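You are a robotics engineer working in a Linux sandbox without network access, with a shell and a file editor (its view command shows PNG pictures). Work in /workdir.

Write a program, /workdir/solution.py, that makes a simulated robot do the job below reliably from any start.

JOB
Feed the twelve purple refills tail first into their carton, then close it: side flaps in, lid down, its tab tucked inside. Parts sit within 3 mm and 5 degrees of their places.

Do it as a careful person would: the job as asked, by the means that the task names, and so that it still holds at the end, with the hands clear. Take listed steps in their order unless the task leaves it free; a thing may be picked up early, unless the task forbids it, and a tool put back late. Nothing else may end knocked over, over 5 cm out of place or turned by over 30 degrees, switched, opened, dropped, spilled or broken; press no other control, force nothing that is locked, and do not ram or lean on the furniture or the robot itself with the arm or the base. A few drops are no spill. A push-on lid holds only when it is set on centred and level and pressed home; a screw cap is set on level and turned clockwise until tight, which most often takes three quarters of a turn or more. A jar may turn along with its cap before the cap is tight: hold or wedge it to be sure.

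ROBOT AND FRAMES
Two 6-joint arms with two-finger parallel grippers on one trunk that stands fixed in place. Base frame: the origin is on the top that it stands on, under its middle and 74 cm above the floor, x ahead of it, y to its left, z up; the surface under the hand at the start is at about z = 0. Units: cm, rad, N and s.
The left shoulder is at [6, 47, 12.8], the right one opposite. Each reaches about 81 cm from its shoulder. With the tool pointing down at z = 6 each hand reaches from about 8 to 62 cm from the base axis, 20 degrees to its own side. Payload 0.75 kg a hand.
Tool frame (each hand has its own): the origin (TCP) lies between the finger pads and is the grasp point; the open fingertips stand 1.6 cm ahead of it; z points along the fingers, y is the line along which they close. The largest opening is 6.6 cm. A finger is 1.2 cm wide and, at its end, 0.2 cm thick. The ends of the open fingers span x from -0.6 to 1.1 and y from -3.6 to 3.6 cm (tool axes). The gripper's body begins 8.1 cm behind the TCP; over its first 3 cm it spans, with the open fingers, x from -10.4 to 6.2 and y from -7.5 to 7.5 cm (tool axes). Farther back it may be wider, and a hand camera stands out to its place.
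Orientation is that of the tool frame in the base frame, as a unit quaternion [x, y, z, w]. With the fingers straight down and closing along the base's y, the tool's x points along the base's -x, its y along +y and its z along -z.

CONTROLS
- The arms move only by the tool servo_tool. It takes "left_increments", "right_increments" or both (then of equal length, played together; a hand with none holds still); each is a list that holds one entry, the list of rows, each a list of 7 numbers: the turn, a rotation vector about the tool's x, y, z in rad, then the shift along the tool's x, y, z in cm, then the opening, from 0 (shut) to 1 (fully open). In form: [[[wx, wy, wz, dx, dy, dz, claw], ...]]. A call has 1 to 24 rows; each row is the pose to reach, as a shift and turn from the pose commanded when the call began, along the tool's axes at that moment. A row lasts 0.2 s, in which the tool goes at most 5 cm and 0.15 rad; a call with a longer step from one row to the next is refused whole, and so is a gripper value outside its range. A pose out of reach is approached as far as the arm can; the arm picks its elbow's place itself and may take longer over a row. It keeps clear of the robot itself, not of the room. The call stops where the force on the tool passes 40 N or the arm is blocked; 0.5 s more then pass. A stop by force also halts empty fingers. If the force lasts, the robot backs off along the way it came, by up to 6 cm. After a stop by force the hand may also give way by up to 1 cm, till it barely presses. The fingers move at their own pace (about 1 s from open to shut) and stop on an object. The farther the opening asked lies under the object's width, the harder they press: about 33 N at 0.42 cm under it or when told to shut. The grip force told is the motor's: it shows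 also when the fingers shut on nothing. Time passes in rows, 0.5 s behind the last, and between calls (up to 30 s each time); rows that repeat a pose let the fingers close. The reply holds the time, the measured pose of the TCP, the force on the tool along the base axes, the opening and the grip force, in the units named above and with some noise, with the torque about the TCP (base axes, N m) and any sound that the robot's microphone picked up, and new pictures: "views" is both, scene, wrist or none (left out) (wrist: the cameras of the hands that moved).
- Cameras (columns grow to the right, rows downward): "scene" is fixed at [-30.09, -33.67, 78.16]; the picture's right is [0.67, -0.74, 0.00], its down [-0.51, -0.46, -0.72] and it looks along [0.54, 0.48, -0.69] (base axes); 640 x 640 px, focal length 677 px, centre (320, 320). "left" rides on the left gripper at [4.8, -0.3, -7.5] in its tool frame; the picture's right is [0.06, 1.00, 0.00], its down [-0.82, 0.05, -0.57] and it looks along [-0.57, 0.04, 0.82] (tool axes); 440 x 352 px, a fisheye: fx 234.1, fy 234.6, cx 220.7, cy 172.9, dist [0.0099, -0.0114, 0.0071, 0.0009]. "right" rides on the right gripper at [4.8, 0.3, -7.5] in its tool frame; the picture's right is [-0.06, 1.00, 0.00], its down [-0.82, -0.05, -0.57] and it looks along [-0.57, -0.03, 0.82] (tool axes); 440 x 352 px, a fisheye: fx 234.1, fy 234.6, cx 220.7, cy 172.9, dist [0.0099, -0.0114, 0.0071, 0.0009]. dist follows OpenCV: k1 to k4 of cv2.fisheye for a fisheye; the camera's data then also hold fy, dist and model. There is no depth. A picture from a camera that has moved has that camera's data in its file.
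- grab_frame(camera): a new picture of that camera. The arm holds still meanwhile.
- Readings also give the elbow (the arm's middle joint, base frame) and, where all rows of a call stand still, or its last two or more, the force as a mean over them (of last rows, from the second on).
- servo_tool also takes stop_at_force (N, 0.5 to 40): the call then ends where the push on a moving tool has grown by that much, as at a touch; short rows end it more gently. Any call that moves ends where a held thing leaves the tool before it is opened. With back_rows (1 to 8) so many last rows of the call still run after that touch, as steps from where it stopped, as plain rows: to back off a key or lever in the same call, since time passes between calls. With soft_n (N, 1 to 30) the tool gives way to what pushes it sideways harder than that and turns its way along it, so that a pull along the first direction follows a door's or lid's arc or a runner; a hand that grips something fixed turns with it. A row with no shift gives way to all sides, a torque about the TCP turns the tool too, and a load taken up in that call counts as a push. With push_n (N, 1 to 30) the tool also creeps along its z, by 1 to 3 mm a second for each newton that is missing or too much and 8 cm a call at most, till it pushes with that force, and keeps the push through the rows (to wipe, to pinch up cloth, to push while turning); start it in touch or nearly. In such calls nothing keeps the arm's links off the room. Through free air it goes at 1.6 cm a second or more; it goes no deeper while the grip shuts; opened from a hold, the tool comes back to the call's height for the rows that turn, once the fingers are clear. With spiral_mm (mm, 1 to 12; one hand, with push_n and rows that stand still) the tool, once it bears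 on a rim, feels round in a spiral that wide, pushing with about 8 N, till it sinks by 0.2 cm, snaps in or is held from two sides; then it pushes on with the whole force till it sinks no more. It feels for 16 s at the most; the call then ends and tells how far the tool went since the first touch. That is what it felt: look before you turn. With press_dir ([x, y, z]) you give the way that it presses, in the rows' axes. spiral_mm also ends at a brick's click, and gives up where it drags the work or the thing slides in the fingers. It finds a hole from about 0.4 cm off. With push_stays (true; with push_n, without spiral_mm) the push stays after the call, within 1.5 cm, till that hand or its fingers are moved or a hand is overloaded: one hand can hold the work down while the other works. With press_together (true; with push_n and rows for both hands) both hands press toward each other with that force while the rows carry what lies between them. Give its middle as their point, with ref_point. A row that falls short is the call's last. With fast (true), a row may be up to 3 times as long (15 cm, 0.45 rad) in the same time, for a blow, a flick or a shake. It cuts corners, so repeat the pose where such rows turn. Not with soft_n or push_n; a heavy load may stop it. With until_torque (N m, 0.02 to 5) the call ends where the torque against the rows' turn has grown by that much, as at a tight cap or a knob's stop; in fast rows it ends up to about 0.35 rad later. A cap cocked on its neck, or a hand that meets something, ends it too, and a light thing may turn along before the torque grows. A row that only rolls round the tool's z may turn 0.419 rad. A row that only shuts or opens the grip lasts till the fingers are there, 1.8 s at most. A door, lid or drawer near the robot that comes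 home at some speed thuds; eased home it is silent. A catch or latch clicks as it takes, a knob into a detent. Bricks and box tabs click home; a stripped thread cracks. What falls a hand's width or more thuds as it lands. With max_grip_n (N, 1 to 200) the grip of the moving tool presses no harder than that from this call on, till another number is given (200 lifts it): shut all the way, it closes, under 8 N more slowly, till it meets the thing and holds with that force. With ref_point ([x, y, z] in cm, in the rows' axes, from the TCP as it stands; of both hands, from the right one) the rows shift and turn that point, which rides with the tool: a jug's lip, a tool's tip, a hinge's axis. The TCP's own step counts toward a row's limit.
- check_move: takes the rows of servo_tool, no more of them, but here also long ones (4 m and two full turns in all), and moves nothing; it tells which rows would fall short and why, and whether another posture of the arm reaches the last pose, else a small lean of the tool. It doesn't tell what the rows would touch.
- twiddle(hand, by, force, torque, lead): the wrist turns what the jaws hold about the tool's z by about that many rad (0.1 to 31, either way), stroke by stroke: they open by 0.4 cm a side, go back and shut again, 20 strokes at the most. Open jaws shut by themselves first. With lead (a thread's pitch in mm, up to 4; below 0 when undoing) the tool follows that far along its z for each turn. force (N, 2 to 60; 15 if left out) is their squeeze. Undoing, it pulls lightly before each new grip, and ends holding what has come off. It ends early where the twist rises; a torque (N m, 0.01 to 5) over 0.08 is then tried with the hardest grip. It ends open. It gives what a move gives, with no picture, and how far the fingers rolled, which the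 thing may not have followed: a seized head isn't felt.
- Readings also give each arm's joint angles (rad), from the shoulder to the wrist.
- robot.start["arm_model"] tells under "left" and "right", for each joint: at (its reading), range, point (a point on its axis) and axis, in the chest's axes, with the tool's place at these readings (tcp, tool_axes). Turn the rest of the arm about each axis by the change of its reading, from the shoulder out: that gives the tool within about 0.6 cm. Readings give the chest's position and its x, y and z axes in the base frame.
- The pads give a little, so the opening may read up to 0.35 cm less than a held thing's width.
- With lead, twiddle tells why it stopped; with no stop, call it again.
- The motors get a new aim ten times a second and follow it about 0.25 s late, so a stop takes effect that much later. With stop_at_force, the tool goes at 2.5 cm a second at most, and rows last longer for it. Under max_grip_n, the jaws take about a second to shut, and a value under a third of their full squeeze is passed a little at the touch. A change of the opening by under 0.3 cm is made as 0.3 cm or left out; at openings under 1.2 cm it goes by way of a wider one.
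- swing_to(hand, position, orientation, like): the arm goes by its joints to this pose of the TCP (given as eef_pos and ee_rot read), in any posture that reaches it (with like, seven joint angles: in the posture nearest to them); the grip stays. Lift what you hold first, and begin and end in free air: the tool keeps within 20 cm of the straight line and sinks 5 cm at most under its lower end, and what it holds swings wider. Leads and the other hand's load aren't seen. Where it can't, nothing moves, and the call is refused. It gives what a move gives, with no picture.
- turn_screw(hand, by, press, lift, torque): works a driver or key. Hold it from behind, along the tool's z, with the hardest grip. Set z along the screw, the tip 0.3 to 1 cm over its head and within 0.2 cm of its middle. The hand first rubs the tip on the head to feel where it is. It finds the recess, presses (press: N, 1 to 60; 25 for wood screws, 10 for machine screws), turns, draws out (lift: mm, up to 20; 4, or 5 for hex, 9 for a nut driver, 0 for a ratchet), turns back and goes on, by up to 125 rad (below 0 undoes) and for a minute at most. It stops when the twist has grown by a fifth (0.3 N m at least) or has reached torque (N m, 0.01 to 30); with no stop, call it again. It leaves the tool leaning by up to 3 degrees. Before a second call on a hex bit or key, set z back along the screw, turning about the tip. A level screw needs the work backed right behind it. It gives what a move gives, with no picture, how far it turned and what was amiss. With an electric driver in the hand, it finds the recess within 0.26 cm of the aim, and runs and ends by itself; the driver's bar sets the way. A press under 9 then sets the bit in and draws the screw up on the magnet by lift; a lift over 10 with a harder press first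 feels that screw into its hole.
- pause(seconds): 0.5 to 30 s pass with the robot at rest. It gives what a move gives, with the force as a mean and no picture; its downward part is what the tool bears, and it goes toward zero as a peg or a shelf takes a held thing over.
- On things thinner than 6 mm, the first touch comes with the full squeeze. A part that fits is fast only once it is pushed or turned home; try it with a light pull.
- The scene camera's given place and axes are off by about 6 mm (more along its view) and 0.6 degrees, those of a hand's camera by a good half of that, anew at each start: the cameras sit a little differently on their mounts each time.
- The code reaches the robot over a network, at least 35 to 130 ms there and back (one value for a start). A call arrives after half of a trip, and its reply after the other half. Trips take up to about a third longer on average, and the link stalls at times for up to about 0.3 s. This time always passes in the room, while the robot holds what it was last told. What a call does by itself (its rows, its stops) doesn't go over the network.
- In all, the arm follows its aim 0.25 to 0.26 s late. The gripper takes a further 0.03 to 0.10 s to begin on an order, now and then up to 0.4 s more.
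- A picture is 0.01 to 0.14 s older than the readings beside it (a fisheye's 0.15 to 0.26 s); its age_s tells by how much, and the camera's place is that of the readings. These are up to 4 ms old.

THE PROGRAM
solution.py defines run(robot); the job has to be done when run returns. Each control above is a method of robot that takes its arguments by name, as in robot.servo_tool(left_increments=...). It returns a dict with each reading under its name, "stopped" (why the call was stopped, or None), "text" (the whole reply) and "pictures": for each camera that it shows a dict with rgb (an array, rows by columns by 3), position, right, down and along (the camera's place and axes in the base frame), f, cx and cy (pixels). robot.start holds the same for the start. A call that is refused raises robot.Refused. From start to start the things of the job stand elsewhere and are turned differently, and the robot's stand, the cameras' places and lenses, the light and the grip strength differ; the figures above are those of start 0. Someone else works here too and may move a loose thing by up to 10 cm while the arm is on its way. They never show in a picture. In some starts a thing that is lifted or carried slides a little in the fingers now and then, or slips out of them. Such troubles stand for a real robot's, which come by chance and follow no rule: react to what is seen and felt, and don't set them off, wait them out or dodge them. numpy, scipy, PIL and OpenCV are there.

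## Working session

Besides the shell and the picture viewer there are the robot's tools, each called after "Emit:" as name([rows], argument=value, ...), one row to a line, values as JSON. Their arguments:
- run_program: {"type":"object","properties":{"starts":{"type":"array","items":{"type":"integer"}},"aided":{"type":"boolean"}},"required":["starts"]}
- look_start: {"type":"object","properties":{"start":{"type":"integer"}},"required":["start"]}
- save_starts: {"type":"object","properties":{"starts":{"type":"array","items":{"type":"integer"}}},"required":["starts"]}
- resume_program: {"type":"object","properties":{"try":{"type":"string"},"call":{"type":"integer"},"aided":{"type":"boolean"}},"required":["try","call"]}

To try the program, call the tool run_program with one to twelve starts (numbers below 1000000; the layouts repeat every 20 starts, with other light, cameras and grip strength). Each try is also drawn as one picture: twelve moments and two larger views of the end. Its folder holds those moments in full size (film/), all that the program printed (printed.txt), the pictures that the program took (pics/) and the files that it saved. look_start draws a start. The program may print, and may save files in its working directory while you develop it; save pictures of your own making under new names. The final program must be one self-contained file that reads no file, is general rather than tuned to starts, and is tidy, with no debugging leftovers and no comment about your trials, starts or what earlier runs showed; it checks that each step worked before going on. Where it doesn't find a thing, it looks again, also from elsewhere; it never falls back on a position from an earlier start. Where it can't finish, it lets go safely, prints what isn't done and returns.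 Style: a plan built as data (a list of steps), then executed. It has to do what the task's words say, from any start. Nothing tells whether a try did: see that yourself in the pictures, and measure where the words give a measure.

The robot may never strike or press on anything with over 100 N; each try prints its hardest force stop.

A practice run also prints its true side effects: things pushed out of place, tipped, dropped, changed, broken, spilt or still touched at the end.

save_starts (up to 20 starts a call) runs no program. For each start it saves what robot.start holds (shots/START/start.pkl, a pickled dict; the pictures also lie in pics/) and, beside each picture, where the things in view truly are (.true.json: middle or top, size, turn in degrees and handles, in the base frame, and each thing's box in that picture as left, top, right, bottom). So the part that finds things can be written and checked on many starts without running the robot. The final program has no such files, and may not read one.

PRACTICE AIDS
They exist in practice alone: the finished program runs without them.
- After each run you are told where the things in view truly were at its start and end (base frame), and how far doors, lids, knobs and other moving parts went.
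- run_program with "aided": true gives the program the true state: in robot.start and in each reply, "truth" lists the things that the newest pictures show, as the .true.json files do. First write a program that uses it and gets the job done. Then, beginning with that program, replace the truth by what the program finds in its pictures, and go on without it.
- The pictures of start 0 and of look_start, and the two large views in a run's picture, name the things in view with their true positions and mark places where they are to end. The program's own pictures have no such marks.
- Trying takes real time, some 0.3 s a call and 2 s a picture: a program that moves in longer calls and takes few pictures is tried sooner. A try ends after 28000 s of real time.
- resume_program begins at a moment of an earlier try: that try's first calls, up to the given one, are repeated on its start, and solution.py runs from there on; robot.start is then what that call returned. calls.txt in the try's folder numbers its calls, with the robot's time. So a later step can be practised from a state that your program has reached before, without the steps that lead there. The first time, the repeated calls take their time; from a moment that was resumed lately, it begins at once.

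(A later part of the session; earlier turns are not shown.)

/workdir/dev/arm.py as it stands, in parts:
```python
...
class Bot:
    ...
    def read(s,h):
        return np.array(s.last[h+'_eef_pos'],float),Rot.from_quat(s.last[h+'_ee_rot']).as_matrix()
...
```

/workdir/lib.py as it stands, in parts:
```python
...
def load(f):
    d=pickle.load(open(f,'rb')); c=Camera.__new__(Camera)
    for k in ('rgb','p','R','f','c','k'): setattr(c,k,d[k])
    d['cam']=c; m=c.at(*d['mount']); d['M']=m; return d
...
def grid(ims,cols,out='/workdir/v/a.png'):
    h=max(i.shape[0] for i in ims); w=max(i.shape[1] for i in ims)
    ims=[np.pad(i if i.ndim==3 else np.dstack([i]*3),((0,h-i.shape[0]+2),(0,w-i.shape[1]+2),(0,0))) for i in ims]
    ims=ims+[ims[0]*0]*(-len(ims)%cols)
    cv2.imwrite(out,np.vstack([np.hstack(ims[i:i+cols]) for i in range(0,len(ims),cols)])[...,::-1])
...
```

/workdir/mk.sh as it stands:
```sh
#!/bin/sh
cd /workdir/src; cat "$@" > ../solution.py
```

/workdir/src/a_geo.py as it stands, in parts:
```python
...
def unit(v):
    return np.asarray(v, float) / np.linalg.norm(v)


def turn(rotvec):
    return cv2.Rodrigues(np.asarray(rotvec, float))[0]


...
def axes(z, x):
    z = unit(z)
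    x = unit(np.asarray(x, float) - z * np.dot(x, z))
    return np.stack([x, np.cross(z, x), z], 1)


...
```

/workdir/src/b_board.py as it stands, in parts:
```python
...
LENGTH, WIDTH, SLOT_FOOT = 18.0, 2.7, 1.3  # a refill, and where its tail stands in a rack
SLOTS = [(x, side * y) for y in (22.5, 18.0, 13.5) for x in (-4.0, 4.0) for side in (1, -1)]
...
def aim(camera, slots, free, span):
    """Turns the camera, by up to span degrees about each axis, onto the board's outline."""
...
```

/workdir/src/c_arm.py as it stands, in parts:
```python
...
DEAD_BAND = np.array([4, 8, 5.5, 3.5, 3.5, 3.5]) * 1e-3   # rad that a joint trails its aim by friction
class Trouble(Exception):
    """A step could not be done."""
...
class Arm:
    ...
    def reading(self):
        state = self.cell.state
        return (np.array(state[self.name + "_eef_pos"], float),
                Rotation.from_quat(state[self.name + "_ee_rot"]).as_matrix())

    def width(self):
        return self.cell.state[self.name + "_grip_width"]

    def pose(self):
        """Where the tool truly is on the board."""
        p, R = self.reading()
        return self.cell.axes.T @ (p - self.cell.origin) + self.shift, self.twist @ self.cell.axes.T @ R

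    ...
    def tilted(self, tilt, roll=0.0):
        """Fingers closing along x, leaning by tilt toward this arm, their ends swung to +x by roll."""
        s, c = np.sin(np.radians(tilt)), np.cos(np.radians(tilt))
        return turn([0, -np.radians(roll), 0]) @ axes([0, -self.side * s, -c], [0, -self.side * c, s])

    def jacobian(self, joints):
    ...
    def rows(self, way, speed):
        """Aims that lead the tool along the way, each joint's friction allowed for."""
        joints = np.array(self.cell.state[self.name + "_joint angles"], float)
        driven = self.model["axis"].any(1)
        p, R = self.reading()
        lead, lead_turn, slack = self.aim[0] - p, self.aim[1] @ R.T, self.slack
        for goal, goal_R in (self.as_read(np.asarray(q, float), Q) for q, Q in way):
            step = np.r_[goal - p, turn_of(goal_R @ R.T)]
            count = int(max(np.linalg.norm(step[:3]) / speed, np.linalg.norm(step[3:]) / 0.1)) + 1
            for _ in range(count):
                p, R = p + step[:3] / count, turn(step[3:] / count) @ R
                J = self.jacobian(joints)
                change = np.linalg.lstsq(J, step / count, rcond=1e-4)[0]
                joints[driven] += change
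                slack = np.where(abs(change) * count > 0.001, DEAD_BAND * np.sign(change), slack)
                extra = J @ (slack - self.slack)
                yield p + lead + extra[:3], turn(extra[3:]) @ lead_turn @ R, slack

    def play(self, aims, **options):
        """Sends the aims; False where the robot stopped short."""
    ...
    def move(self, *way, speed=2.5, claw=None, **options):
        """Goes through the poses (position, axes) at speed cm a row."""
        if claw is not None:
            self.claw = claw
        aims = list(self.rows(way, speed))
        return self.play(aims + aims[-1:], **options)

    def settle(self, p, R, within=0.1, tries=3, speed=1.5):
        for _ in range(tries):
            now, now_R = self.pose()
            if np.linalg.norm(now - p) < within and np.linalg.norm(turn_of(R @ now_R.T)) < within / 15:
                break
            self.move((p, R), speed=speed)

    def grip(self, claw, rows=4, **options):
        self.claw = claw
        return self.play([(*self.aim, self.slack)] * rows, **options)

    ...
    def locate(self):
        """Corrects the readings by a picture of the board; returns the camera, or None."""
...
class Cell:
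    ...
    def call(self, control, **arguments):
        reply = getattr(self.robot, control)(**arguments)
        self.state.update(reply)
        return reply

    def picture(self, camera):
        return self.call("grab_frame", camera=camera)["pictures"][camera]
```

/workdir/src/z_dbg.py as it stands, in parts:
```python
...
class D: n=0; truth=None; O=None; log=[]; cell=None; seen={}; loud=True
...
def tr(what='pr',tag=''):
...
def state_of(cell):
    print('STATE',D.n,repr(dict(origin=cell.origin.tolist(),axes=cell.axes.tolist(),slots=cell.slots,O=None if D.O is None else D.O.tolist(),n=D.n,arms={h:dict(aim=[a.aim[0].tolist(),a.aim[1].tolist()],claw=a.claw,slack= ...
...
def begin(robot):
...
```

```bash
cd /workdir && cat > t19.py <<'E'
exec(open('lib.py').read())
ims=pickle.load(open('v/sheet.pkl','rb'))
print(len(ims),[i.shape for i in ims])
grid([np.clip((cv2.resize(i,None,fx=.4,fy=.4,interpolation=cv2.INTER_AREA).astype(float)-20)*1.5,0,255).astype(np.uint8) for i in ims],5)
E
python3 t19.py
```

```text
9 [(1550, 850, 3), (1550, 850, 3), (1550, 850, 3), (1550, 850, 3), (1550, 850, 3), (1550, 850, 3), (1550, 850, 3), (1550, 850, 3), (1550, 850, 3)]
```

View /workdir/v/a.png

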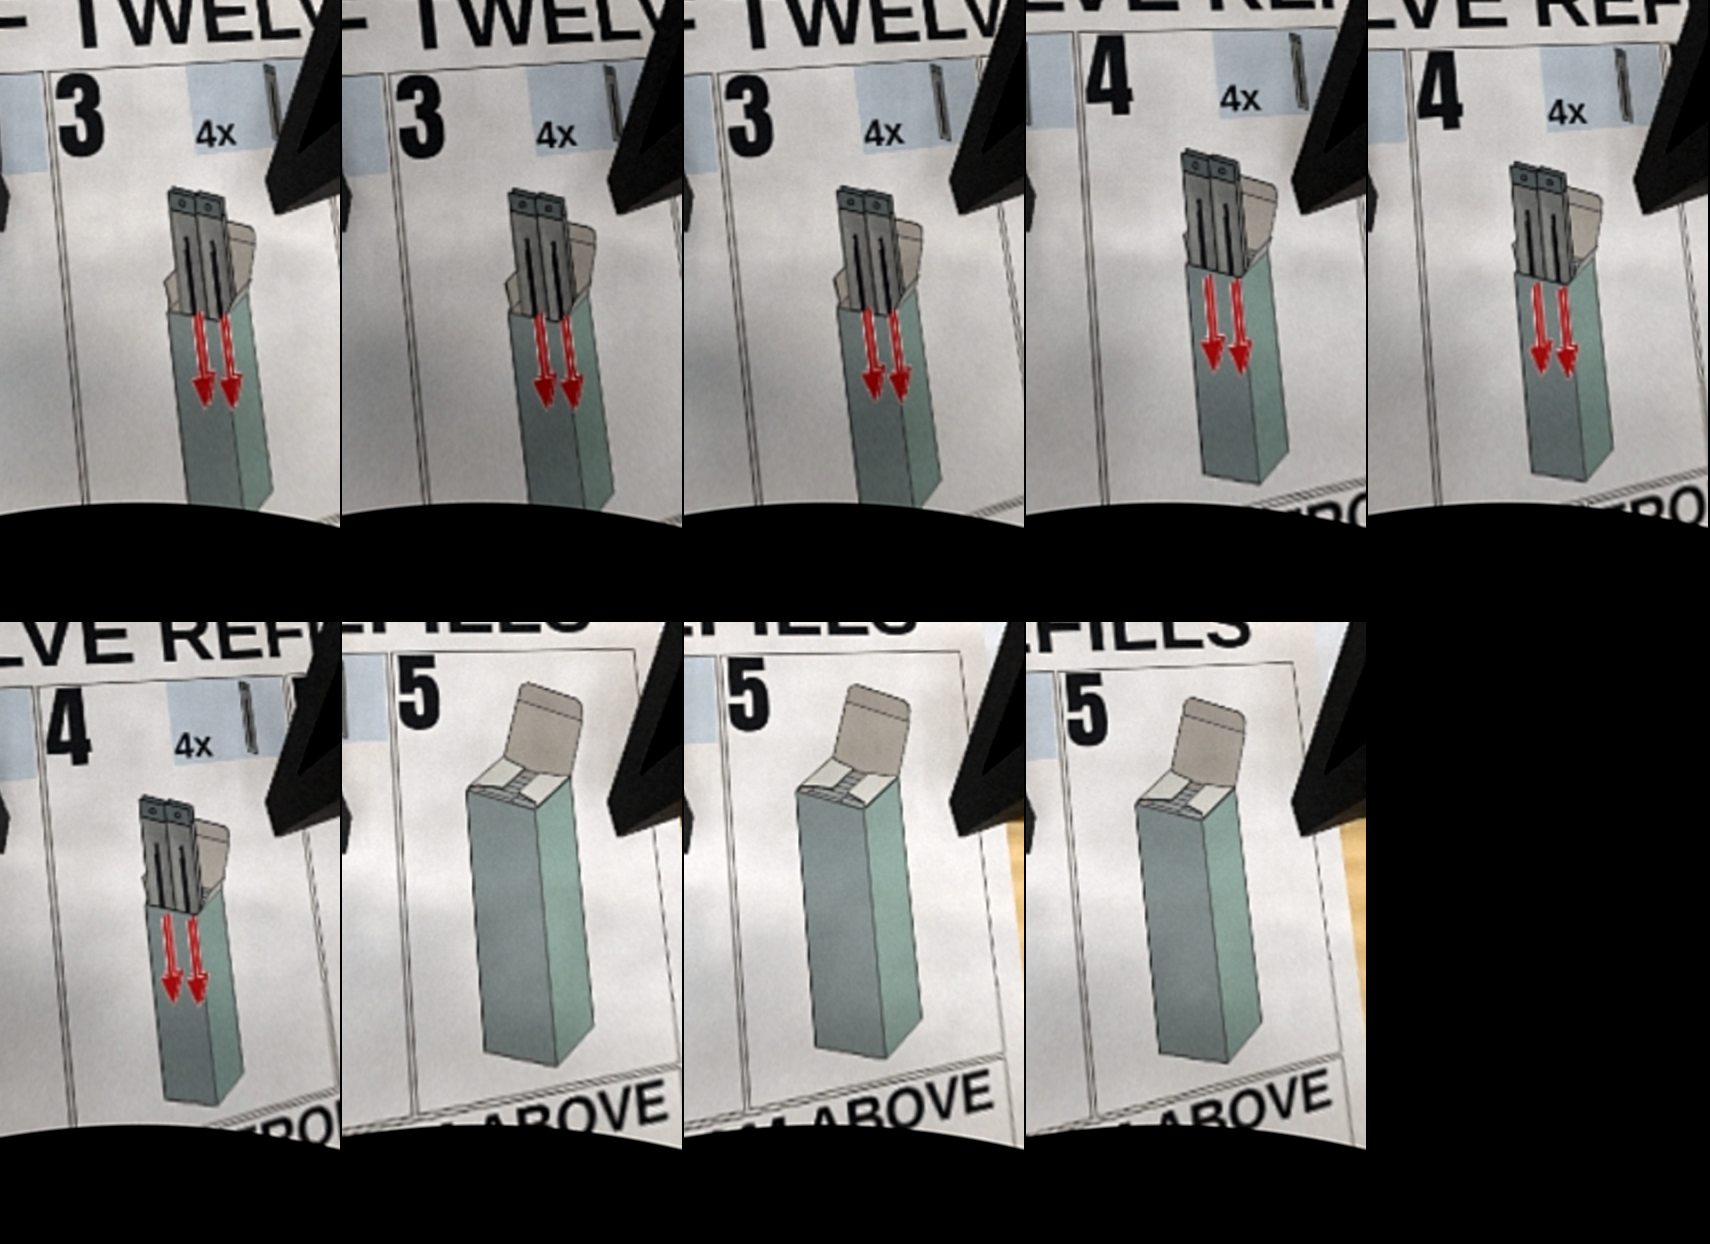

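```bash
cd /workdir && cat > src/e11.py <<'E'
def run(robot):
    D.loud=False
    cell=begin(robot); L,Rr=cell.arms.values()
    a=L; sx,sy=-4,22.5
    def w(n):
        a.grip(0,8,max_grip_n=n); v=[]
        for _ in range(4): cell.call('pause',seconds=.5); v.append(a.width())
        return round(np.mean(v),3),cell.state['left_gripper_force']
    R=a.tilted(68)
    a.move(([sx,27,26],R),claw=.3); a.locate(); print('air',w(2),w(30)); a.grip(.3)
    for y,z in ((0,18.8),(0,17.5),(0,15),(0,12),(1.15,15),(.9,15),(.6,15),(.3,15),(1.15,18.5)):
        g=np.array([sx,sy+y,z])-R@np.array([.4,0,1.6])
        a.move((g+[0,2.5,.5],R),(g,R),speed=1); a.locate(); a.settle(g,R,.05); a.locate(); a.settle(g,R,.05)
        p,Q=a.pose(); print(y,z,(p+Q@[.4,0,1.6])-[sx,sy,0],w(2),w(30)); a.grip(.3); p,Q=a.pose(); a.move((p+[0,2.5,.5],Q))
    R=a.tilted(85)
    for x in (-4.3,-4.15,-4,-3.85):
        g=np.array([x,27,13.]); a.move((g,R),claw=1); a.locate(); a.settle(g,R,.05); a.locate()
E
./mk.sh a_geo.py b_board.py c_arm.py z_dbg.py e11.py
```

```text
(no output)
```

Emit:
run_program(starts=[0], aided=true)

```text
start 0: the program ran to its end; ended at 272 s after 237 calls; force stops 0; side effects: none; picture: runs/016_start0/film.png
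truly, at the start (base frame, cm): purple ink refill middle [14.8, 14.0, 10.3], turned 180.0 degrees; purple ink refill middle [22.8, 14.0, 10.3], turned 180.0 degrees; purple ink refill middle [14.8, 18.5, 10.3], turned 180.0 degrees; purple ink refill middle [22.8, 18.5, 10.3], turned 180.0 degrees; purple ink refill middle [14.8, 23.0, 10.3], turned 180.0 degrees; purple ink refill middle [22.8, 23.0, 10.3], turned 180.0 degrees; purple ink refill middle [14.8, -13.0, 10.3], turned 180.0 degrees; purple ink refill middle [22.8, -13.0, 10.3], turned 180.0 degrees; purple ink refill middle [14.8, -17.5, 10.3], turned 180.0 degrees; purple ink refill middle [22.8, -17.5, 10.3], turned 180.0 degrees; purple ink refill middle [14.8, -22.0, 10.3], turned 180.0 degrees; purple ink refill middle [22.8, -22.0, 10.3], turned 180.0 degrees; purple ink carton tuck tab middle [23.4, 0.5, 24.1], turned to 12.0 degrees (shut 100.0, open 0.0); purple ink carton lid middle [22.0, 0.5, 21.7], turned to 122.0 degrees (shut 0.0, open 150.0); purple ink carton right flap middle [19.0, -2.7, 21.0], turned to 118.0 degrees (shut 0.0, open 140.0); purple ink carton left flap middle [19.0, 3.6, 21.1], turned to 112.0 degrees (shut 0.0, open 140.0)
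truly, at the end (base frame, cm): purple ink refill middle [14.8, 14.0, 10.3], turned 180.0 degrees; purple ink refill middle [22.8, 14.0, 10.3], turned 180.0 degrees; purple ink refill middle [14.8, 18.5, 10.3], turned 180.0 degrees; purple ink refill middle [22.8, 18.5, 10.3], turned 180.0 degrees; purple ink refill middle [14.9, 22.9, 10.3], turned 180.0 degrees; purple ink refill middle [22.8, 23.0, 10.3], turned 180.0 degrees; purple ink refill middle [14.8, -13.0, 10.3], turned 180.0 degrees; purple ink refill middle [22.8, -13.0, 10.3], turned 180.0 degrees; purple ink refill middle [14.8, -17.5, 10.3], turned 180.0 degrees; purple ink refill middle [22.8, -17.5, 10.3], turned 180.0 degrees; purple ink refill middle [14.8, -22.0, 10.3], turned 180.0 degrees; purple ink refill middle [22.8, -22.0, 10.3], turned 180.0 degrees; purple ink carton right flap middle [19.0, -2.7, 21.0], turned to 118.1 degrees (shut 0.0, open 140.0); purple ink carton tuck tab middle [23.2, 0.5, 24.3], turned to 12.0 degrees (shut 100.0, open 0.0); purple ink carton lid middle [22.0, 0.5, 21.7], turned to 119.1 degrees (shut 0.0, open 150.0); purple ink carton left flap middle [19.0, 3.6, 21.1], turned to 112.1 degrees (shut 0.0, open 140.0)
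truly, parts that move: purple ink carton tuck tab turns from 100 (shut) to 0 (open) degrees: 12 at the start, 12 to 12 on the way, 12 at the end; purple ink carton lid turns from 0 (shut) to 150 (open) degrees: 122 at the start, 119.1 to 122 on the way, 119.1 at the end; purple ink carton right flap turns from 0 (shut) to 140 (open) degrees: 118 at the start, 118 to 118.1 on the way, 118.1 at the end; purple ink carton left flap turns from 0 (shut) to 140 (open) degrees: 112 at the start, 112 to 112.1 on the way, 112.1 at the end
air (np.float64(0.0), 17.7) (np.float64(0.0), 18.0)
0 18.8 [-0.12 -0.06 18.65] (np.float64(0.07), 27.3) (np.float64(0.07), 27.5)
0 17.5 [ 0.01  0.03 17.75] (np.float64(0.2), 4.4) (np.float64(0.1), 33.3)
0 15 [-0.02  0.02 15.23] (np.float64(0.4), 4.2) (np.float64(0.3), 33.7)
0 12 [ 0.16  2.57 14.11] (np.float64(0.0), 17.8) (np.float64(0.0), 17.6)
1.15 15 [-0.05  1.13 14.94] (np.float64(0.23), 4.0) (np.float64(0.13), 32.6)
0.9 15 [ 0.09  0.84 14.87] (np.float64(0.4), 3.6) (np.float64(0.3), 33.0)
0.6 15 [ 0.05  0.58 14.84] (np.float64(0.4), 4.2) (np.float64(0.3), 33.1)
0.3 15 [-0.17  0.2  14.86] (np.float64(0.4), 4.3) (np.float64(0.3), 33.3)
1.15 18.5 [ 0.03  1.16 18.6 ] (np.float64(0.0), 33.7) (np.float64(0.0), 33.1)
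```

```bash
cd /workdir && cat > src/e12.py <<'E'
def run(robot):
    D.loud=False
    cell=begin(robot); L,Rr=cell.arms.values()
    for a in (L,Rr): a.move(([0,25*a.side,29],a.tilted(40)))
    try: fill(cell)
    except Trouble as e: print('TROUBLE',e)
    cell.picture('scene'); tr()
def must(a):
    if a.locate() is None: raise Trouble('lost')
def fill(cell):
    L,Rr=cell.arms.values()
    for i,(sx,sy) in enumerate(SLOTS[:6]):
        a,o=(L,Rr) if sy>0 else (Rr,L); sg=a.side; R=a.tilted(40); k=i//2
        g=np.array([sx,sy+.5*sg,19.2])
        a.move(([sx,sy,26],R),(g+[0,0,3.4],R),claw=.4); must(a); a.settle(g+[0,0,3.4],R,.3,1)
        a.move((g,R),speed=1.2); must(a); a.settle(g,R,.1,3)
        a.grip(0,5); p,Rt=a.pose()
        foot=Rt.T@(np.array([sx,sy,SLOT_FOOT])-p); foot[1]=0; up=Rt.T@[0,0,1.]; up[1]=0; up=unit(up)
        cell.slots.remove((sx,sy))
        def held(f,lean=0):
            Q=axes([np.sin(np.radians(lean)),0,np.cos(np.radians(lean))],[0,1,0])@axes(up,R.T@[0,1,0]).T
            return np.array(f,float)-Q@foot,Q
        def say(tag):
            p,Rt=a.pose(); c=p+Rt@(foot+9*up); t=min((t for t in D.truth if 'refill' in t['name']),key=lambda t:np.linalg.norm(t['centre']-D.O-c))
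            print(i,tag,'foot',(p+Rt@foot),'head',p+Rt@(foot+18*up),'true',t['centre']-D.O,t['yaw'],t['tilt'],'w',a.width())
        def fine(f,n=6):
            s=''
            for _ in range(n):
                p,Rt=a.pose(); e0=p+Rt@foot-f; e1=p+Rt@(foot+18*up)-f; s+=' (%d %d|%d %d)'%tuple(np.round(100*np.r_[e0[:2],e1[:2]]))
                if max(abs(e0[:2]).max(),abs(e1[:2]).max())<.05: break
                a.move(held(f),speed=.3)
            print('  ',s)
        a.move((p+[0,0,6],Rt),speed=1.2)
        xf=1.45-.58*i; y=-(1.0,1.0,1.15,1.15,1.25,1.25)[i]*sg; xe=max(xf-.3,-1.55)
        a.move(held([sx,sy,24.5]),held([-.5,6*sg,24.5]),held([xe,0,24]))
        must(a); a.settle(*held([xe,y*.7,22]),.1); must(a); a.settle(*held([xe,y*.7,21]),.1)
        a.move(held([xe,y*.7,15]),speed=.7); must(a);a.move(held([xe,y*.8,8]),speed=.7); must(a)
        f=np.array([xf,y,4.5 if i==0 else 3.3])
        a.move(held(f),speed=.4); must(a); fine(f); must(a); fine(f); cell.picture(a.name); say('down')
        a.grip(.12,4); p,Rt=a.pose(); a.move((p+[0,0,2.5],Rt),speed=1); a.move(([0,0,26],R),claw=1); must(a); 
        print('   ',' '.join('(%.1f %.1f %g|%g)'%(*(t['centre']-D.O)[:2],t['yaw'],t['tilt']) for t in sorted(D.truth,key=lambda t:-t['centre'][0]) if 'refill' in t['name'] and abs(t['centre'][1]-D.O[1])<4))
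        a.move(([0,25*sg,29],R))
E
./mk.sh a_geo.py b_board.py c_arm.py z_dbg.py e12.py
```

```text
(no output)
```

Emit:
run_program(starts=[0], aided=true)

```text
start 0: the program ran to its end; ended at 321 s after 274 calls; force stops 0; side effects: none; picture: runs/017_start0/film.png
truly, at the start (base frame, cm): purple ink refill middle [14.8, 14.0, 10.3], turned 180.0 degrees; purple ink refill middle [22.8, 14.0, 10.3], turned 180.0 degrees; purple ink refill middle [14.8, 18.5, 10.3], turned 180.0 degrees; purple ink refill middle [22.8, 18.5, 10.3], turned 180.0 degrees; purple ink refill middle [14.8, 23.0, 10.3], turned 180.0 degrees; purple ink refill middle [22.8, 23.0, 10.3], turned 180.0 degrees; purple ink refill middle [14.8, -13.0, 10.3], turned 180.0 degrees; purple ink refill middle [22.8, -13.0, 10.3], turned 180.0 degrees; purple ink refill middle [14.8, -17.5, 10.3], turned 180.0 degrees; purple ink refill middle [22.8, -17.5, 10.3], turned 180.0 degrees; purple ink refill middle [14.8, -22.0, 10.3], turned 180.0 degrees; purple ink refill middle [22.8, -22.0, 10.3], turned 180.0 degrees; purple ink carton tuck tab middle [23.4, 0.5, 24.1], turned to 12.0 degrees (shut 100.0, open 0.0); purple ink carton lid middle [22.0, 0.5, 21.7], turned to 122.0 degrees (shut 0.0, open 150.0); purple ink carton right flap middle [19.0, -2.7, 21.0], turned to 118.0 degrees (shut 0.0, open 140.0); purple ink carton left flap middle [19.0, 3.6, 21.1], turned to 112.0 degrees (shut 0.0, open 140.0)
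truly, at the end (base frame, cm): purple ink refill middle [14.8, 14.0, 10.3], turned 180.0 degrees; purple ink refill middle [22.8, 14.0, 10.3], turned 180.0 degrees; purple ink refill middle [18.0, -0.7, 10.5], turned 171.0 degrees; purple ink refill middle [22.8, 18.5, 10.3], turned 180.0 degrees; purple ink refill middle [20.6, -0.7, 10.5], turned 178.0 degrees; purple ink refill middle [19.9, -0.7, 10.5], turned 180.0 degrees; purple ink refill middle [14.8, -13.0, 10.3], turned 180.0 degrees; purple ink refill middle [22.8, -13.0, 10.3], turned 180.0 degrees; purple ink refill middle [17.2, 1.5, 10.5], turned 178.0 degrees; purple ink refill middle [22.8, -17.5, 10.3], turned 180.0 degrees; purple ink refill middle [20.3, 1.8, 10.5], turned -180.0 degrees; purple ink refill middle [18.5, 1.5, 10.5], turned 179.0 degrees; purple ink carton right flap middle [18.9, -2.6, 21.0], turned to 118.0 degrees (shut 0.0, open 140.0); purple ink carton left flap middle [19.0, 3.6, 21.1], turned to 112.0 degrees (shut 0.0, open 140.0); purple ink carton tuck tab middle [23.3, 0.5, 24.2], turned to 12.0 degrees (shut 100.0, open 0.0); purple ink carton lid middle [22.0, 0.5, 21.7], turned to 120.8 degrees (shut 0.0, open 150.0)
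truly, parts that move: purple ink carton tuck tab turns from 100 (shut) to 0 (open) degrees: 12 at the start, 12 to 12 on the way, 12 at the end; purple ink carton lid turns from 0 (shut) to 150 (open) degrees: 122 at the start, 120.8 to 122 on the way, 120.8 at the end; purple ink carton right flap turns from 0 (shut) to 140 (open) degrees: 118 at the start, 118 to 118 on the way, 118 at the end; purple ink carton left flap turns from 0 (shut) to 140 (open) degrees: 112 at the start, 112 to 112 on the way, 112 at the end
    (-14 8|-7 17) (11 26|5 18) (-13 -9|-7 -10) (19 2|6 -4) (15 -22|14 -14) (-42 0|-21 -1)
    (21 16|-1 17) (-1 15|-3 19) (-1 8|0 2) (-5 -15|-2 -10) (2 -19|1 -9) (12 31|7 14)
0 down foot [ 1.43 -1.25  4.71] head [ 1.45 -1.12 22.71] true [ 1.5 -1.4 13.8] 173.0 90 w 0.07
    (1.5 -1.3 -1|90)
    (-37 13|-30 -5) (-13 -41|-9 -23) (23 9|11 7) (-22 -7|-17 -1) (-30 -7|-13 -3) (44 24|23 13)
    (-6 -6|-2 2) (4 6|4 4) (-19 -1|-7 -1) (21 -14|9 -8) (-11 8|-5 3) (0 -4|-6 -3)
1 down foot [0.97 1.19 3.46] head [ 0.91  1.08 21.46] true [ 0.9  1.1 12.4] 95.0 90 w 0.07
    (1.9 -1.2 178|88) (1.1 1.3 -180|90)
    (-12 24|-9 32) (-23 19|-15 10) (17 3|3 -8) (-11 -18|-3 -15) (-12 -5|-8 -3) (-1 29|9 18)
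    (18 -13|7 3) (-2 8|-3 5) (-14 -2|-9 1) (3 -2|6 1) (13 -15|10 -4) (-8 28|-10 7)
2 down foot [ 0.21 -1.34  3.42] head [ 0.24 -1.26 21.42] true [ 0.2 -1.3 12.5] -64.0 90 w 0.07
    (1.8 -1.3 179|88) (1.0 1.2 171|90) (0.2 -1.3 0|90)
    (-19 7|-18 16) (1 15|5 12) (14 -11|4 -8) (-39 -30|-20 -16) (44 24|22 14) (-28 1|-20 -1)
    (-4 -4|-12 -2) (14 -12|26 -13) (16 -15|12 -8) (-4 29|-1 17) (4 -21|-4 -11) (-29 6|-20 2)
3 down foot [-0.34  1.19  3.39] head [-0.35  1.18 21.39] true [-0.4  1.  12.3] 133.0 90 w 0.07
    (1.8 -1.1 179|88) (1.5 1.3 -179|87) (1.1 -1.2 180|85) (-0.3 1.1 180|90)
    (-26 10|-29 14) (-7 7|-9 -1) (5 -4|9 -2) (18 -2|11 2) (-14 0|-12 -2) (-11 -5|-7 0)
    (15 6|5 -17) (1 -3|5 -8) (-10 -11|-5 -5) (6 19|4 14) (-11 9|-4 9) (-4 3|-6 1)
4 down foot [-0.84 -1.38  3.41] head [-0.9  -1.35 21.41] true [-0.9 -1.3 12.4] -69.0 90 w 0.07
    (1.9 -1.3 179|88) (1.5 1.2 -179|87) (1.1 -1.3 180|85) (-0.3 0.9 172|90) (-0.8 -1.3 180|90)
    (-9 10|-15 -8) (-7 -25|-10 -12) (22 -5|15 2) (-3 21|14 9) (1 -22|-4 -6) (-8 21|-11 15)
    (12 17|2 16) (-10 4|-7 2) (-23 -21|-12 -12) (20 10|7 3) (5 1|3 -1) (3 -1|8 -3)
5 down foot [-1.42  1.38  3.32] head [-1.45  1.31 21.32] true [-1.5  1.3 12.4] -106.0 90 w 0.07
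    (1.8 -1.2 178|88) (1.5 1.3 -180|87) (1.1 -1.2 180|85) (-0.3 1.0 179|90) (-0.8 -1.2 171|90) (-1.6 1.0 178|90)
[274]    {'hinge': [2.0, 0.0, 20.1], 'left flap': 112.0, 'lid': 120.8, 'right flap': 118.0, 'tuck tab': 12.0} (1.8 -1.2 10.5|88) (1.1 -1.2 10.5|85) (-0.8 -1.2 10.5|90) (1.5 1.3 10.5|87) (-0.3 1 10.5|90) (-1.6 1 10.5|90)
```

```bash
cd /workdir && cat > src/e13.py <<'E'
def run(robot):
    D.loud=False
    cell=begin(robot); L,Rr=cell.arms.values(); log={}
    for a in (L,Rr): a.move(([0,25*a.side,29],a.tilted(40)))
    for a in (L,Rr):
        a.move(([0,0,27],a.tilted(40)),claw=.2); a.locate(); a.settle([0,0,27],a.tilted(40))
        p0,R0=a.aim; J=a.jacobian(np.array(cell.state[a.name+'_joint angles'])); rec=[]
        def go(c,rows=2):
            e=J@c; a.play([(p0+e[:3],turn(e[3:])@R0,a.slack)]*rows)
            rec.append((c.copy(),np.array(cell.state[a.name+'_joint angles']),*a.reading()))
        for j in range(6):
            c=np.zeros(6)
            for v in [*range(2,18,2),*range(16,-18,-2),*range(-16,18,4),0]:
                c[j]=v*1e-3*(1.5 if j<2 else 1); go(c)
        rng=np.random.default_rng(0); c=np.zeros(6)
        for i in range(40): c=.6*c+rng.normal(0,.006,6); go(c)
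        log[a.name]=(J,rec)
        a.move(([0,25*a.side,29],a.tilted(40)))
    pickle.dump(log,open('ramp.pkl','wb'))
E
./mk.sh a_geo.py b_board.py c_arm.py z_dbg.py e13.py
```

```text
(no output)
```

Emit:
run_program(starts=[0,5], aided=true)

```text
start 0: the program ran to its end; ended at 539 s after 523 calls; force stops 0; side effects: none; picture: runs/018_start0/film.png
truly, at the start (base frame, cm): purple ink refill middle [14.8, 14.0, 10.3], turned 180.0 degrees; purple ink refill middle [22.8, 14.0, 10.3], turned 180.0 degrees; purple ink refill middle [14.8, 18.5, 10.3], turned 180.0 degrees; purple ink refill middle [22.8, 18.5, 10.3], turned 180.0 degrees; purple ink refill middle [14.8, 23.0, 10.3], turned 180.0 degrees; purple ink refill middle [22.8, 23.0, 10.3], turned 180.0 degrees; purple ink refill middle [14.8, -13.0, 10.3], turned 180.0 degrees; purple ink refill middle [22.8, -13.0, 10.3], turned 180.0 degrees; purple ink refill middle [14.8, -17.5, 10.3], turned 180.0 degrees; purple ink refill middle [22.8, -17.5, 10.3], turned 180.0 degrees; purple ink refill middle [14.8, -22.0, 10.3], turned 180.0 degrees; purple ink refill middle [22.8, -22.0, 10.3], turned 180.0 degrees; purple ink carton tuck tab middle [23.4, 0.5, 24.1], turned to 12.0 degrees (shut 100.0, open 0.0); purple ink carton lid middle [22.0, 0.5, 21.7], turned to 122.0 degrees (shut 0.0, open 150.0); purple ink carton right flap middle [19.0, -2.7, 21.0], turned to 118.0 degrees (shut 0.0, open 140.0); purple ink carton left flap middle [19.0, 3.6, 21.1], turned to 112.0 degrees (shut 0.0, open 140.0)
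truly, at the end (base frame, cm): purple ink refill middle [14.8, 14.0, 10.3], turned 180.0 degrees; purple ink refill middle [22.8, 14.0, 10.3], turned 180.0 degrees; purple ink refill middle [14.8, 18.5, 10.3], turned 180.0 degrees; purple ink refill middle [22.8, 18.5, 10.3], turned 180.0 degrees; purple ink refill middle [14.8, 23.0, 10.3], turned 180.0 degrees; purple ink refill middle [22.8, 23.0, 10.3], turned 180.0 degrees; purple ink refill middle [14.8, -13.0, 10.3], turned 180.0 degrees; purple ink refill middle [22.8, -13.0, 10.3], turned 180.0 degrees; purple ink refill middle [14.8, -17.5, 10.3], turned 180.0 degrees; purple ink refill middle [22.8, -17.5, 10.3], turned 180.0 degrees; purple ink refill middle [14.8, -22.0, 10.3], turned 180.0 degrees; purple ink refill middle [22.8, -22.0, 10.3], turned 180.0 degrees; purple ink carton right flap middle [19.0, -2.7, 21.0], turned to 118.0 degrees (shut 0.0, open 140.0); purple ink carton left flap middle [19.0, 3.6, 21.1], turned to 112.0 degrees (shut 0.0, open 140.0); purple ink carton tuck tab middle [23.4, 0.5, 24.1], turned to 12.0 degrees (shut 100.0, open 0.0); purple ink carton lid middle [22.0, 0.5, 21.7], turned to 122.0 degrees (shut 0.0, open 150.0)
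truly, parts that move: purple ink carton tuck tab turns from 100 (shut) to 0 (open) degrees: 12 at the start, 12 to 12 on the way, 12 at the end; purple ink carton lid turns from 0 (shut) to 150 (open) degrees: 122 at the start, 122 to 122 on the way, 122 at the end; purple ink carton right flap turns from 0 (shut) to 140 (open) degrees: 118 at the start, 118 to 118 on the way, 118 at the end; purple ink carton left flap turns from 0 (shut) to 140 (open) degrees: 112 at the start, 112 to 112 on the way, 112 at the end

start 5: the program ran to its end; ended at 543 s after 525 calls; force stops 0; side effects: none; picture: runs/018_start5/film.png
truly, at the start (base frame, cm): purple ink refill middle [14.8, 14.0, 10.3], turned -180.0 degrees; purple ink refill middle [22.8, 14.0, 10.3], turned -180.0 degrees; purple ink refill middle [14.8, 18.5, 10.3], turned -180.0 degrees; purple ink refill middle [22.8, 18.5, 10.3], turned -180.0 degrees; purple ink refill middle [14.8, 23.0, 10.3], turned -180.0 degrees; purple ink refill middle [22.8, 23.0, 10.3], turned -180.0 degrees; purple ink refill middle [14.8, -13.0, 10.3], turned -180.0 degrees; purple ink refill middle [22.8, -13.0, 10.3], turned -180.0 degrees; purple ink refill middle [14.8, -17.5, 10.3], turned -180.0 degrees; purple ink refill middle [22.8, -17.5, 10.3], turned -180.0 degrees; purple ink refill middle [14.8, -22.0, 10.3], turned -180.0 degrees; purple ink refill middle [22.8, -22.0, 10.3], turned -180.0 degrees; purple ink carton tuck tab middle [23.4, 0.5, 24.1], turned to 12.0 degrees (shut 100.0, open 0.0); purple ink carton left flap middle [18.9, 3.6, 21.1], turned to 112.0 degrees (shut 0.0, open 140.0); purple ink carton lid middle [22.0, 0.5, 21.7], turned to 122.0 degrees (shut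 0.0, open 150.0); purple ink carton right flap middle [19.0, -2.7, 21.0], turned to 118.0 degrees (shut 0.0, open 140.0)
truly, at the end (base frame, cm): purple ink refill middle [14.8, 14.0, 10.3], turned -180.0 degrees; purple ink refill middle [22.8, 14.0, 10.3], turned -180.0 degrees; purple ink refill middle [14.8, 18.5, 10.3], turned -180.0 degrees; purple ink refill middle [22.8, 18.5, 10.3], turned -180.0 degrees; purple ink refill middle [14.8, 23.0, 10.3], turned -180.0 degrees; purple ink refill middle [22.8, 23.0, 10.3], turned -180.0 degrees; purple ink refill middle [14.8, -13.0, 10.3], turned -180.0 degrees; purple ink refill middle [22.8, -13.0, 10.3], turned -180.0 degrees; purple ink refill middle [14.8, -17.5, 10.3], turned -180.0 degrees; purple ink refill middle [22.8, -17.5, 10.3], turned -180.0 degrees; purple ink refill middle [14.8, -22.0, 10.3], turned -180.0 degrees; purple ink refill middle [22.8, -22.0, 10.3], turned -180.0 degrees; purple ink carton right flap middle [19.0, -2.7, 21.0], turned to 118.0 degrees (shut 0.0, open 140.0); purple ink carton left flap middle [18.9, 3.6, 21.1], turned to 112.0 degrees (shut 0.0, open 140.0); purple ink carton tuck tab middle [23.4, 0.5, 24.1], turned to 12.0 degrees (shut 100.0, open 0.0); purple ink carton lid middle [22.0, 0.5, 21.7], turned to 122.0 degrees (shut 0.0, open 150.0)
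truly, parts that move: purple ink carton tuck tab turns from 100 (shut) to 0 (open) degrees: 12 at the start, 12 to 12 on the way, 12 at the end; purple ink carton left flap turns from 0 (shut) to 140 (open) degrees: 112 at the start, 112 to 112 on the way, 112 at the end; purple ink carton lid turns from 0 (shut) to 150 (open) degrees: 122 at the start, 122 to 122 on the way, 122 at the end; purple ink carton right flap turns from 0 (shut) to 140 (open) degrees: 118 at the start, 118 to 118 on the way, 118 at the end
```

```bash
cd /workdir && cat > t20.py <<'E'
exec(open('lib.py').read())
ims=[]
for run in ('018_start0','018_start5'):
  log=pickle.load(open(f'runs/{run}/ramp.pkl','rb'))
  for h,(J,rec) in log.items():
    C=np.array([r[0] for r in rec]); Q=np.array([r[1] for r in rec])[:,[0,1,3,4,5,6]]
    for j in range(6):
        s=slice(35*j,35*j+35); c=C[s,j]*1e3; q=(Q[s,j]-Q[s,j].mean())*1e3
        im=np.full((240,240,3),255,np.uint8)
        for g in range(-25,26,5):
            cv2.line(im,(120+g*4,0),(120+g*4,240),(225,225,225)); cv2.line(im,(0,120+g*4),(240,120+g*4),(225,225,225))
        P=np.stack([120+c*4,120-q*4],1).round().astype(np.int32)
        cv2.polylines(im,[P],False,(255,0,0)); [cv2.circle(im,tuple(map(int,p)),2,(0,0,255),-1) for p in P]
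        cv2.putText(im,f'{run[-1]} {h} j{j}',(3,14),0,.5,(0,0,0)); ims.append(im)
grid(ims,6); print(rec[5]); print(J)
E
python3 t20.py
```

```text
(array([0.02, 0.  , 0.  , 0.  , 0.  , 0.  ]), array([1.22, 0.05, 0.  , 1.53, 0.26, 0.96, 2.65]), array([18.86,  0.25, 26.4 ]), array([[-0.06,  1.  , -0.  ],
       [ 0.79,  0.04,  0.61],
       [ 0.61,  0.03, -0.8 ]]))
[[-47.11   4.73  -5.74 -14.8   -8.59  -0.01]
 [ 13.24  12.53 -15.21   5.63 -14.4    0.  ]
 [  0.   -48.76 -41.25   4.25 -10.86   0.  ]
 [  0.    -0.94  -0.94   0.35  -0.9    0.  ]
 [  0.     0.35   0.35   0.94   0.34   0.6 ]
 [  1.     0.    -0.    -0.01   0.26  -0.8 ]]
```

View /workdir/v/a.png

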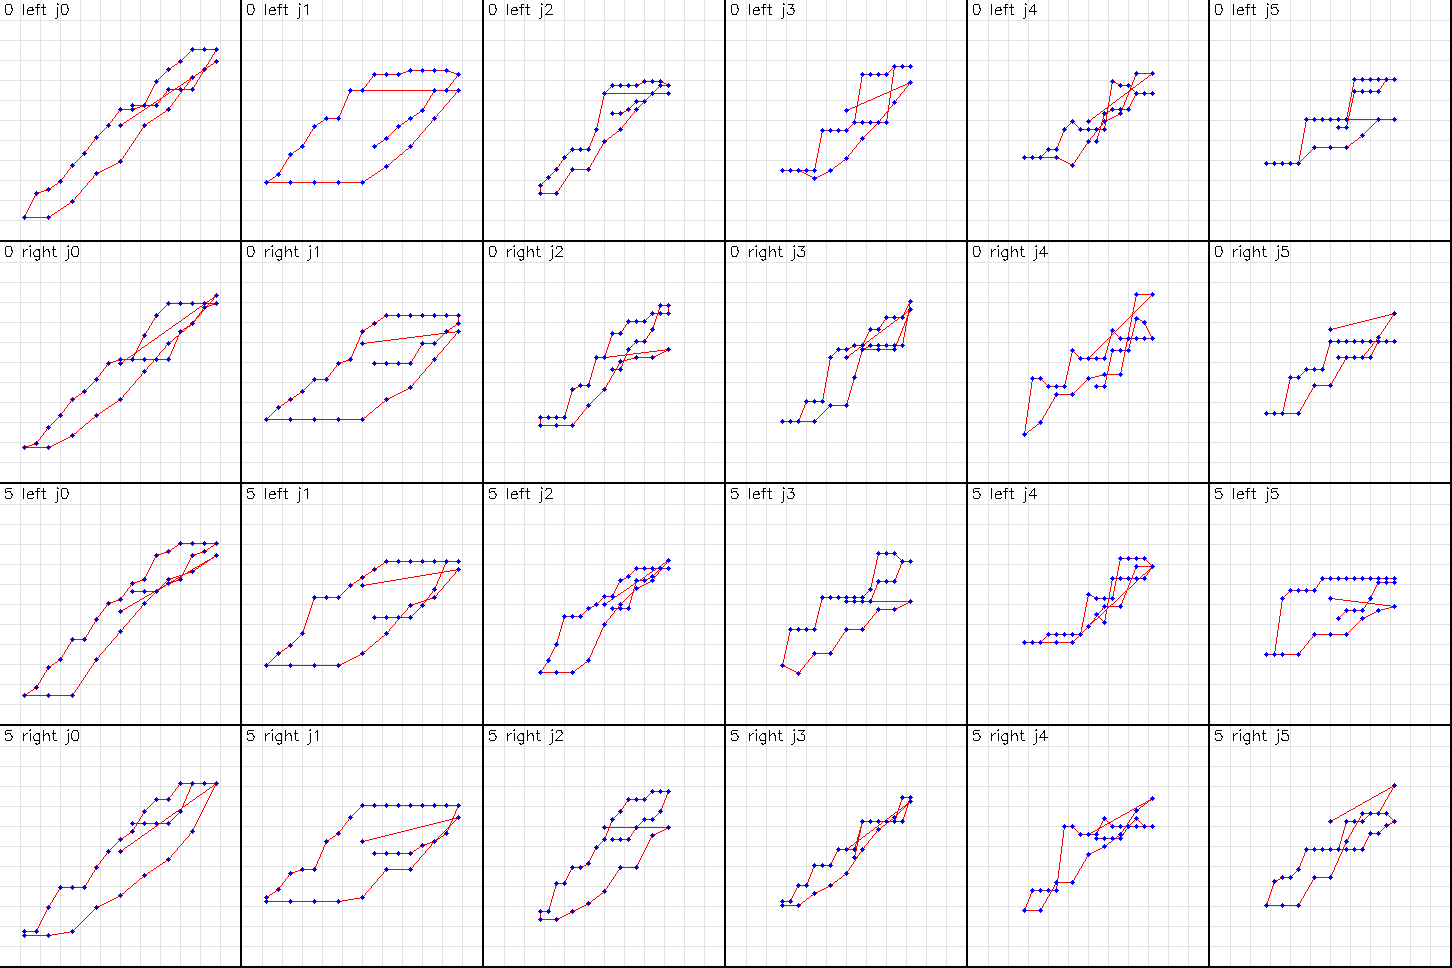

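```bash
cd /workdir && python3 - <<'E'
s=open('src/c_arm.py').read()
s=s.replace('''    def grip(self''','''    def creep(self, point, x):
        """Edges a point of the tool frame up to x by the shoulder alone, the wrist staying at rest."""
        for _ in range(16):
            p, R = self.pose()
            gap = x - (p + R @ point)[0]
            if gap < 0.06:
                break
            column = self.jacobian(self.joints())[:, 0]
            step = min(gap, 0.09) / (column[:3] @ self.cell.axes[:, 0])
            slack = np.r_[DEAD_BAND[0] * np.sign(step), self.slack[1:]]
            step += (slack[0] - self.slack[0]) / 2
            self.play([(self.aim[0] + column[:3] * step, turn(column[3:] * step) @ self.aim[1], slack)] * 2)

    def grip(self''')
s=s.replace('''    def pose(self):''','''    def joints(self):
        return np.array(self.cell.state[self.name + "_joint angles"], float)

    def pose(self):''')
s=s.replace('''joints = np.array(self.cell.state[self.name + "_joint angles"], float)
        driven''','''joints = self.joints()
        driven''')
open('src/c_arm.py','w').write(s)
E
cat > src/e14.py <<'E'
def run(robot):
    D.loud=False
    cell=begin(robot); L,Rr=cell.arms.values()
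    for a in (L,Rr): a.move(([0,25*a.side,29],a.tilted(40)))
    try: fill(cell)
    except Trouble as e: print('TROUBLE',e)
    cell.picture('scene'); inside()
    state_of(cell)
def must(a):
    if a.locate() is None: raise Trouble('lost')
def inside(**k):
    T=[(*(t['centre']-D.O),t['tilt']) for t in D.truth if 'refill' in t['name'] and abs(t['centre'][1]-D.O[1])<4]
    print(f'[{D.n}]',' '.join('(%.1f %.1f|%g)'%(t[0],t[1],t[3]) for t in sorted(T,key=lambda t:(t[1]>0,-t[0]))),**k)
def sink(a,pose):
    for attempt in range(4):
        z=a.pose()[0][2]
        if a.move(pose,speed=.5,stop_at_force=14): return True
        if attempt and z-a.pose()[0][2]<.3: break
    return False
def fill(cell):
    L,Rr=cell.arms.values(); log=open('log.txt','w')
    for i,(sx,sy) in enumerate(SLOTS):
        a,o=(L,Rr) if sy>0 else (Rr,L); sg=a.side; R=a.tilted(40); k=i//2
        g=np.array([sx,sy+.6*sg,19.2])
        a.move(([sx,sy,26],R),(g+[0,0,3.1],R),claw=.4); must(a); a.settle(g+[0,0,3.1],R,.3,1)
        a.move((g,R),speed=1.2); must(a); a.settle(g,R,.15,2)
        a.grip(0,5); p,Rt=a.pose()
        if a.width()<.03: raise Trouble('missed')
        foot=Rt.T@(np.array([sx,sy,SLOT_FOOT])-p); foot[1]=0; up=Rt.T@[0,0,1.]; up[1]=0; up=unit(up)
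        cell.slots.remove((sx,sy))
        def held(f,lean=.3):
            Q=axes([np.sin(np.radians(lean)),0,np.cos(np.radians(lean))],[0,1,0])@axes(up,R.T@[0,1,0]).T
            return np.array(f,float)-Q@foot,Q
        def ends():
            p,Rt=a.pose(); return p+Rt@foot,p+Rt@(foot+18*up)
        def say(tag):
            f,h=ends(); c=(f+h)/2; t=min((np.array(t['centre'])-D.O for t in D.truth if 'refill' in t['name']),key=lambda v:np.linalg.norm(v-c),default=c*np.nan)
            print(i,tag,f,h[:2],'t-p',(t-c).round(1),file=log)
            if not np.linalg.norm(t-c)<.5: print(i,tag,'OFF',(t-c).round(1),'w',a.width())
            if a.width()<.03: raise Trouble('dropped')
        def bring(goal,tol,n,speed):
            for _ in range(n):
                f,h=ends()
                if (abs(f-goal)<tol).all() and (abs(h-f-[.1,0,18])<[.15,.2,1]).all(): break
                a.move(held(goal),speed=speed)
        a.move((p+[0,0,6],Rt),speed=1.2)
        xf=1.55-.62*k+(.12,-.12)[i%2]; xe=max(xf-.45,-1.65); y=-1.25*sg; ye=y*.7 if k<5 else y*(1,1.1)[i%2]
        a.move(held([sx,sy,24.5]),held([-.5,6*sg,24.5]),held([xe,0,24]))
        must(a); a.move(held([xe,ye,21.5]),speed=1.5); must(a); say('over')
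        bring([xe,ye,21],[.12,.15,.4],5,1)
        for z,yy,look in ((18.5,ye,0),(15.5,ye,1),(12,y*.9,0),(8,y*.9,1),(4.5,y*.9,0)):
            ok=sink(a,held([xe,yy,z]))
            if not ok: cell.picture(a.name); say('jam'); raise Trouble('jam')
            if look: must(a)
        must(a); bring([xe,y,4.8 if k==0 else 3.3],[.2,.1,.25],5,.3); must(a)
        a.creep(foot,xf); cell.picture(a.name); say('down')
        a.grip(.12,4); p,Rt=a.pose(); a.move((p+[0,0,2.5],Rt),speed=1); a.move(([0,0,26],R),claw=1); must(a); inside(file=log,flush=True)
        a.move(([0,25*sg,29],R))
E
./mk.sh a_geo.py b_board.py c_arm.py z_dbg.py e14.py
```

```text
(no output)
```

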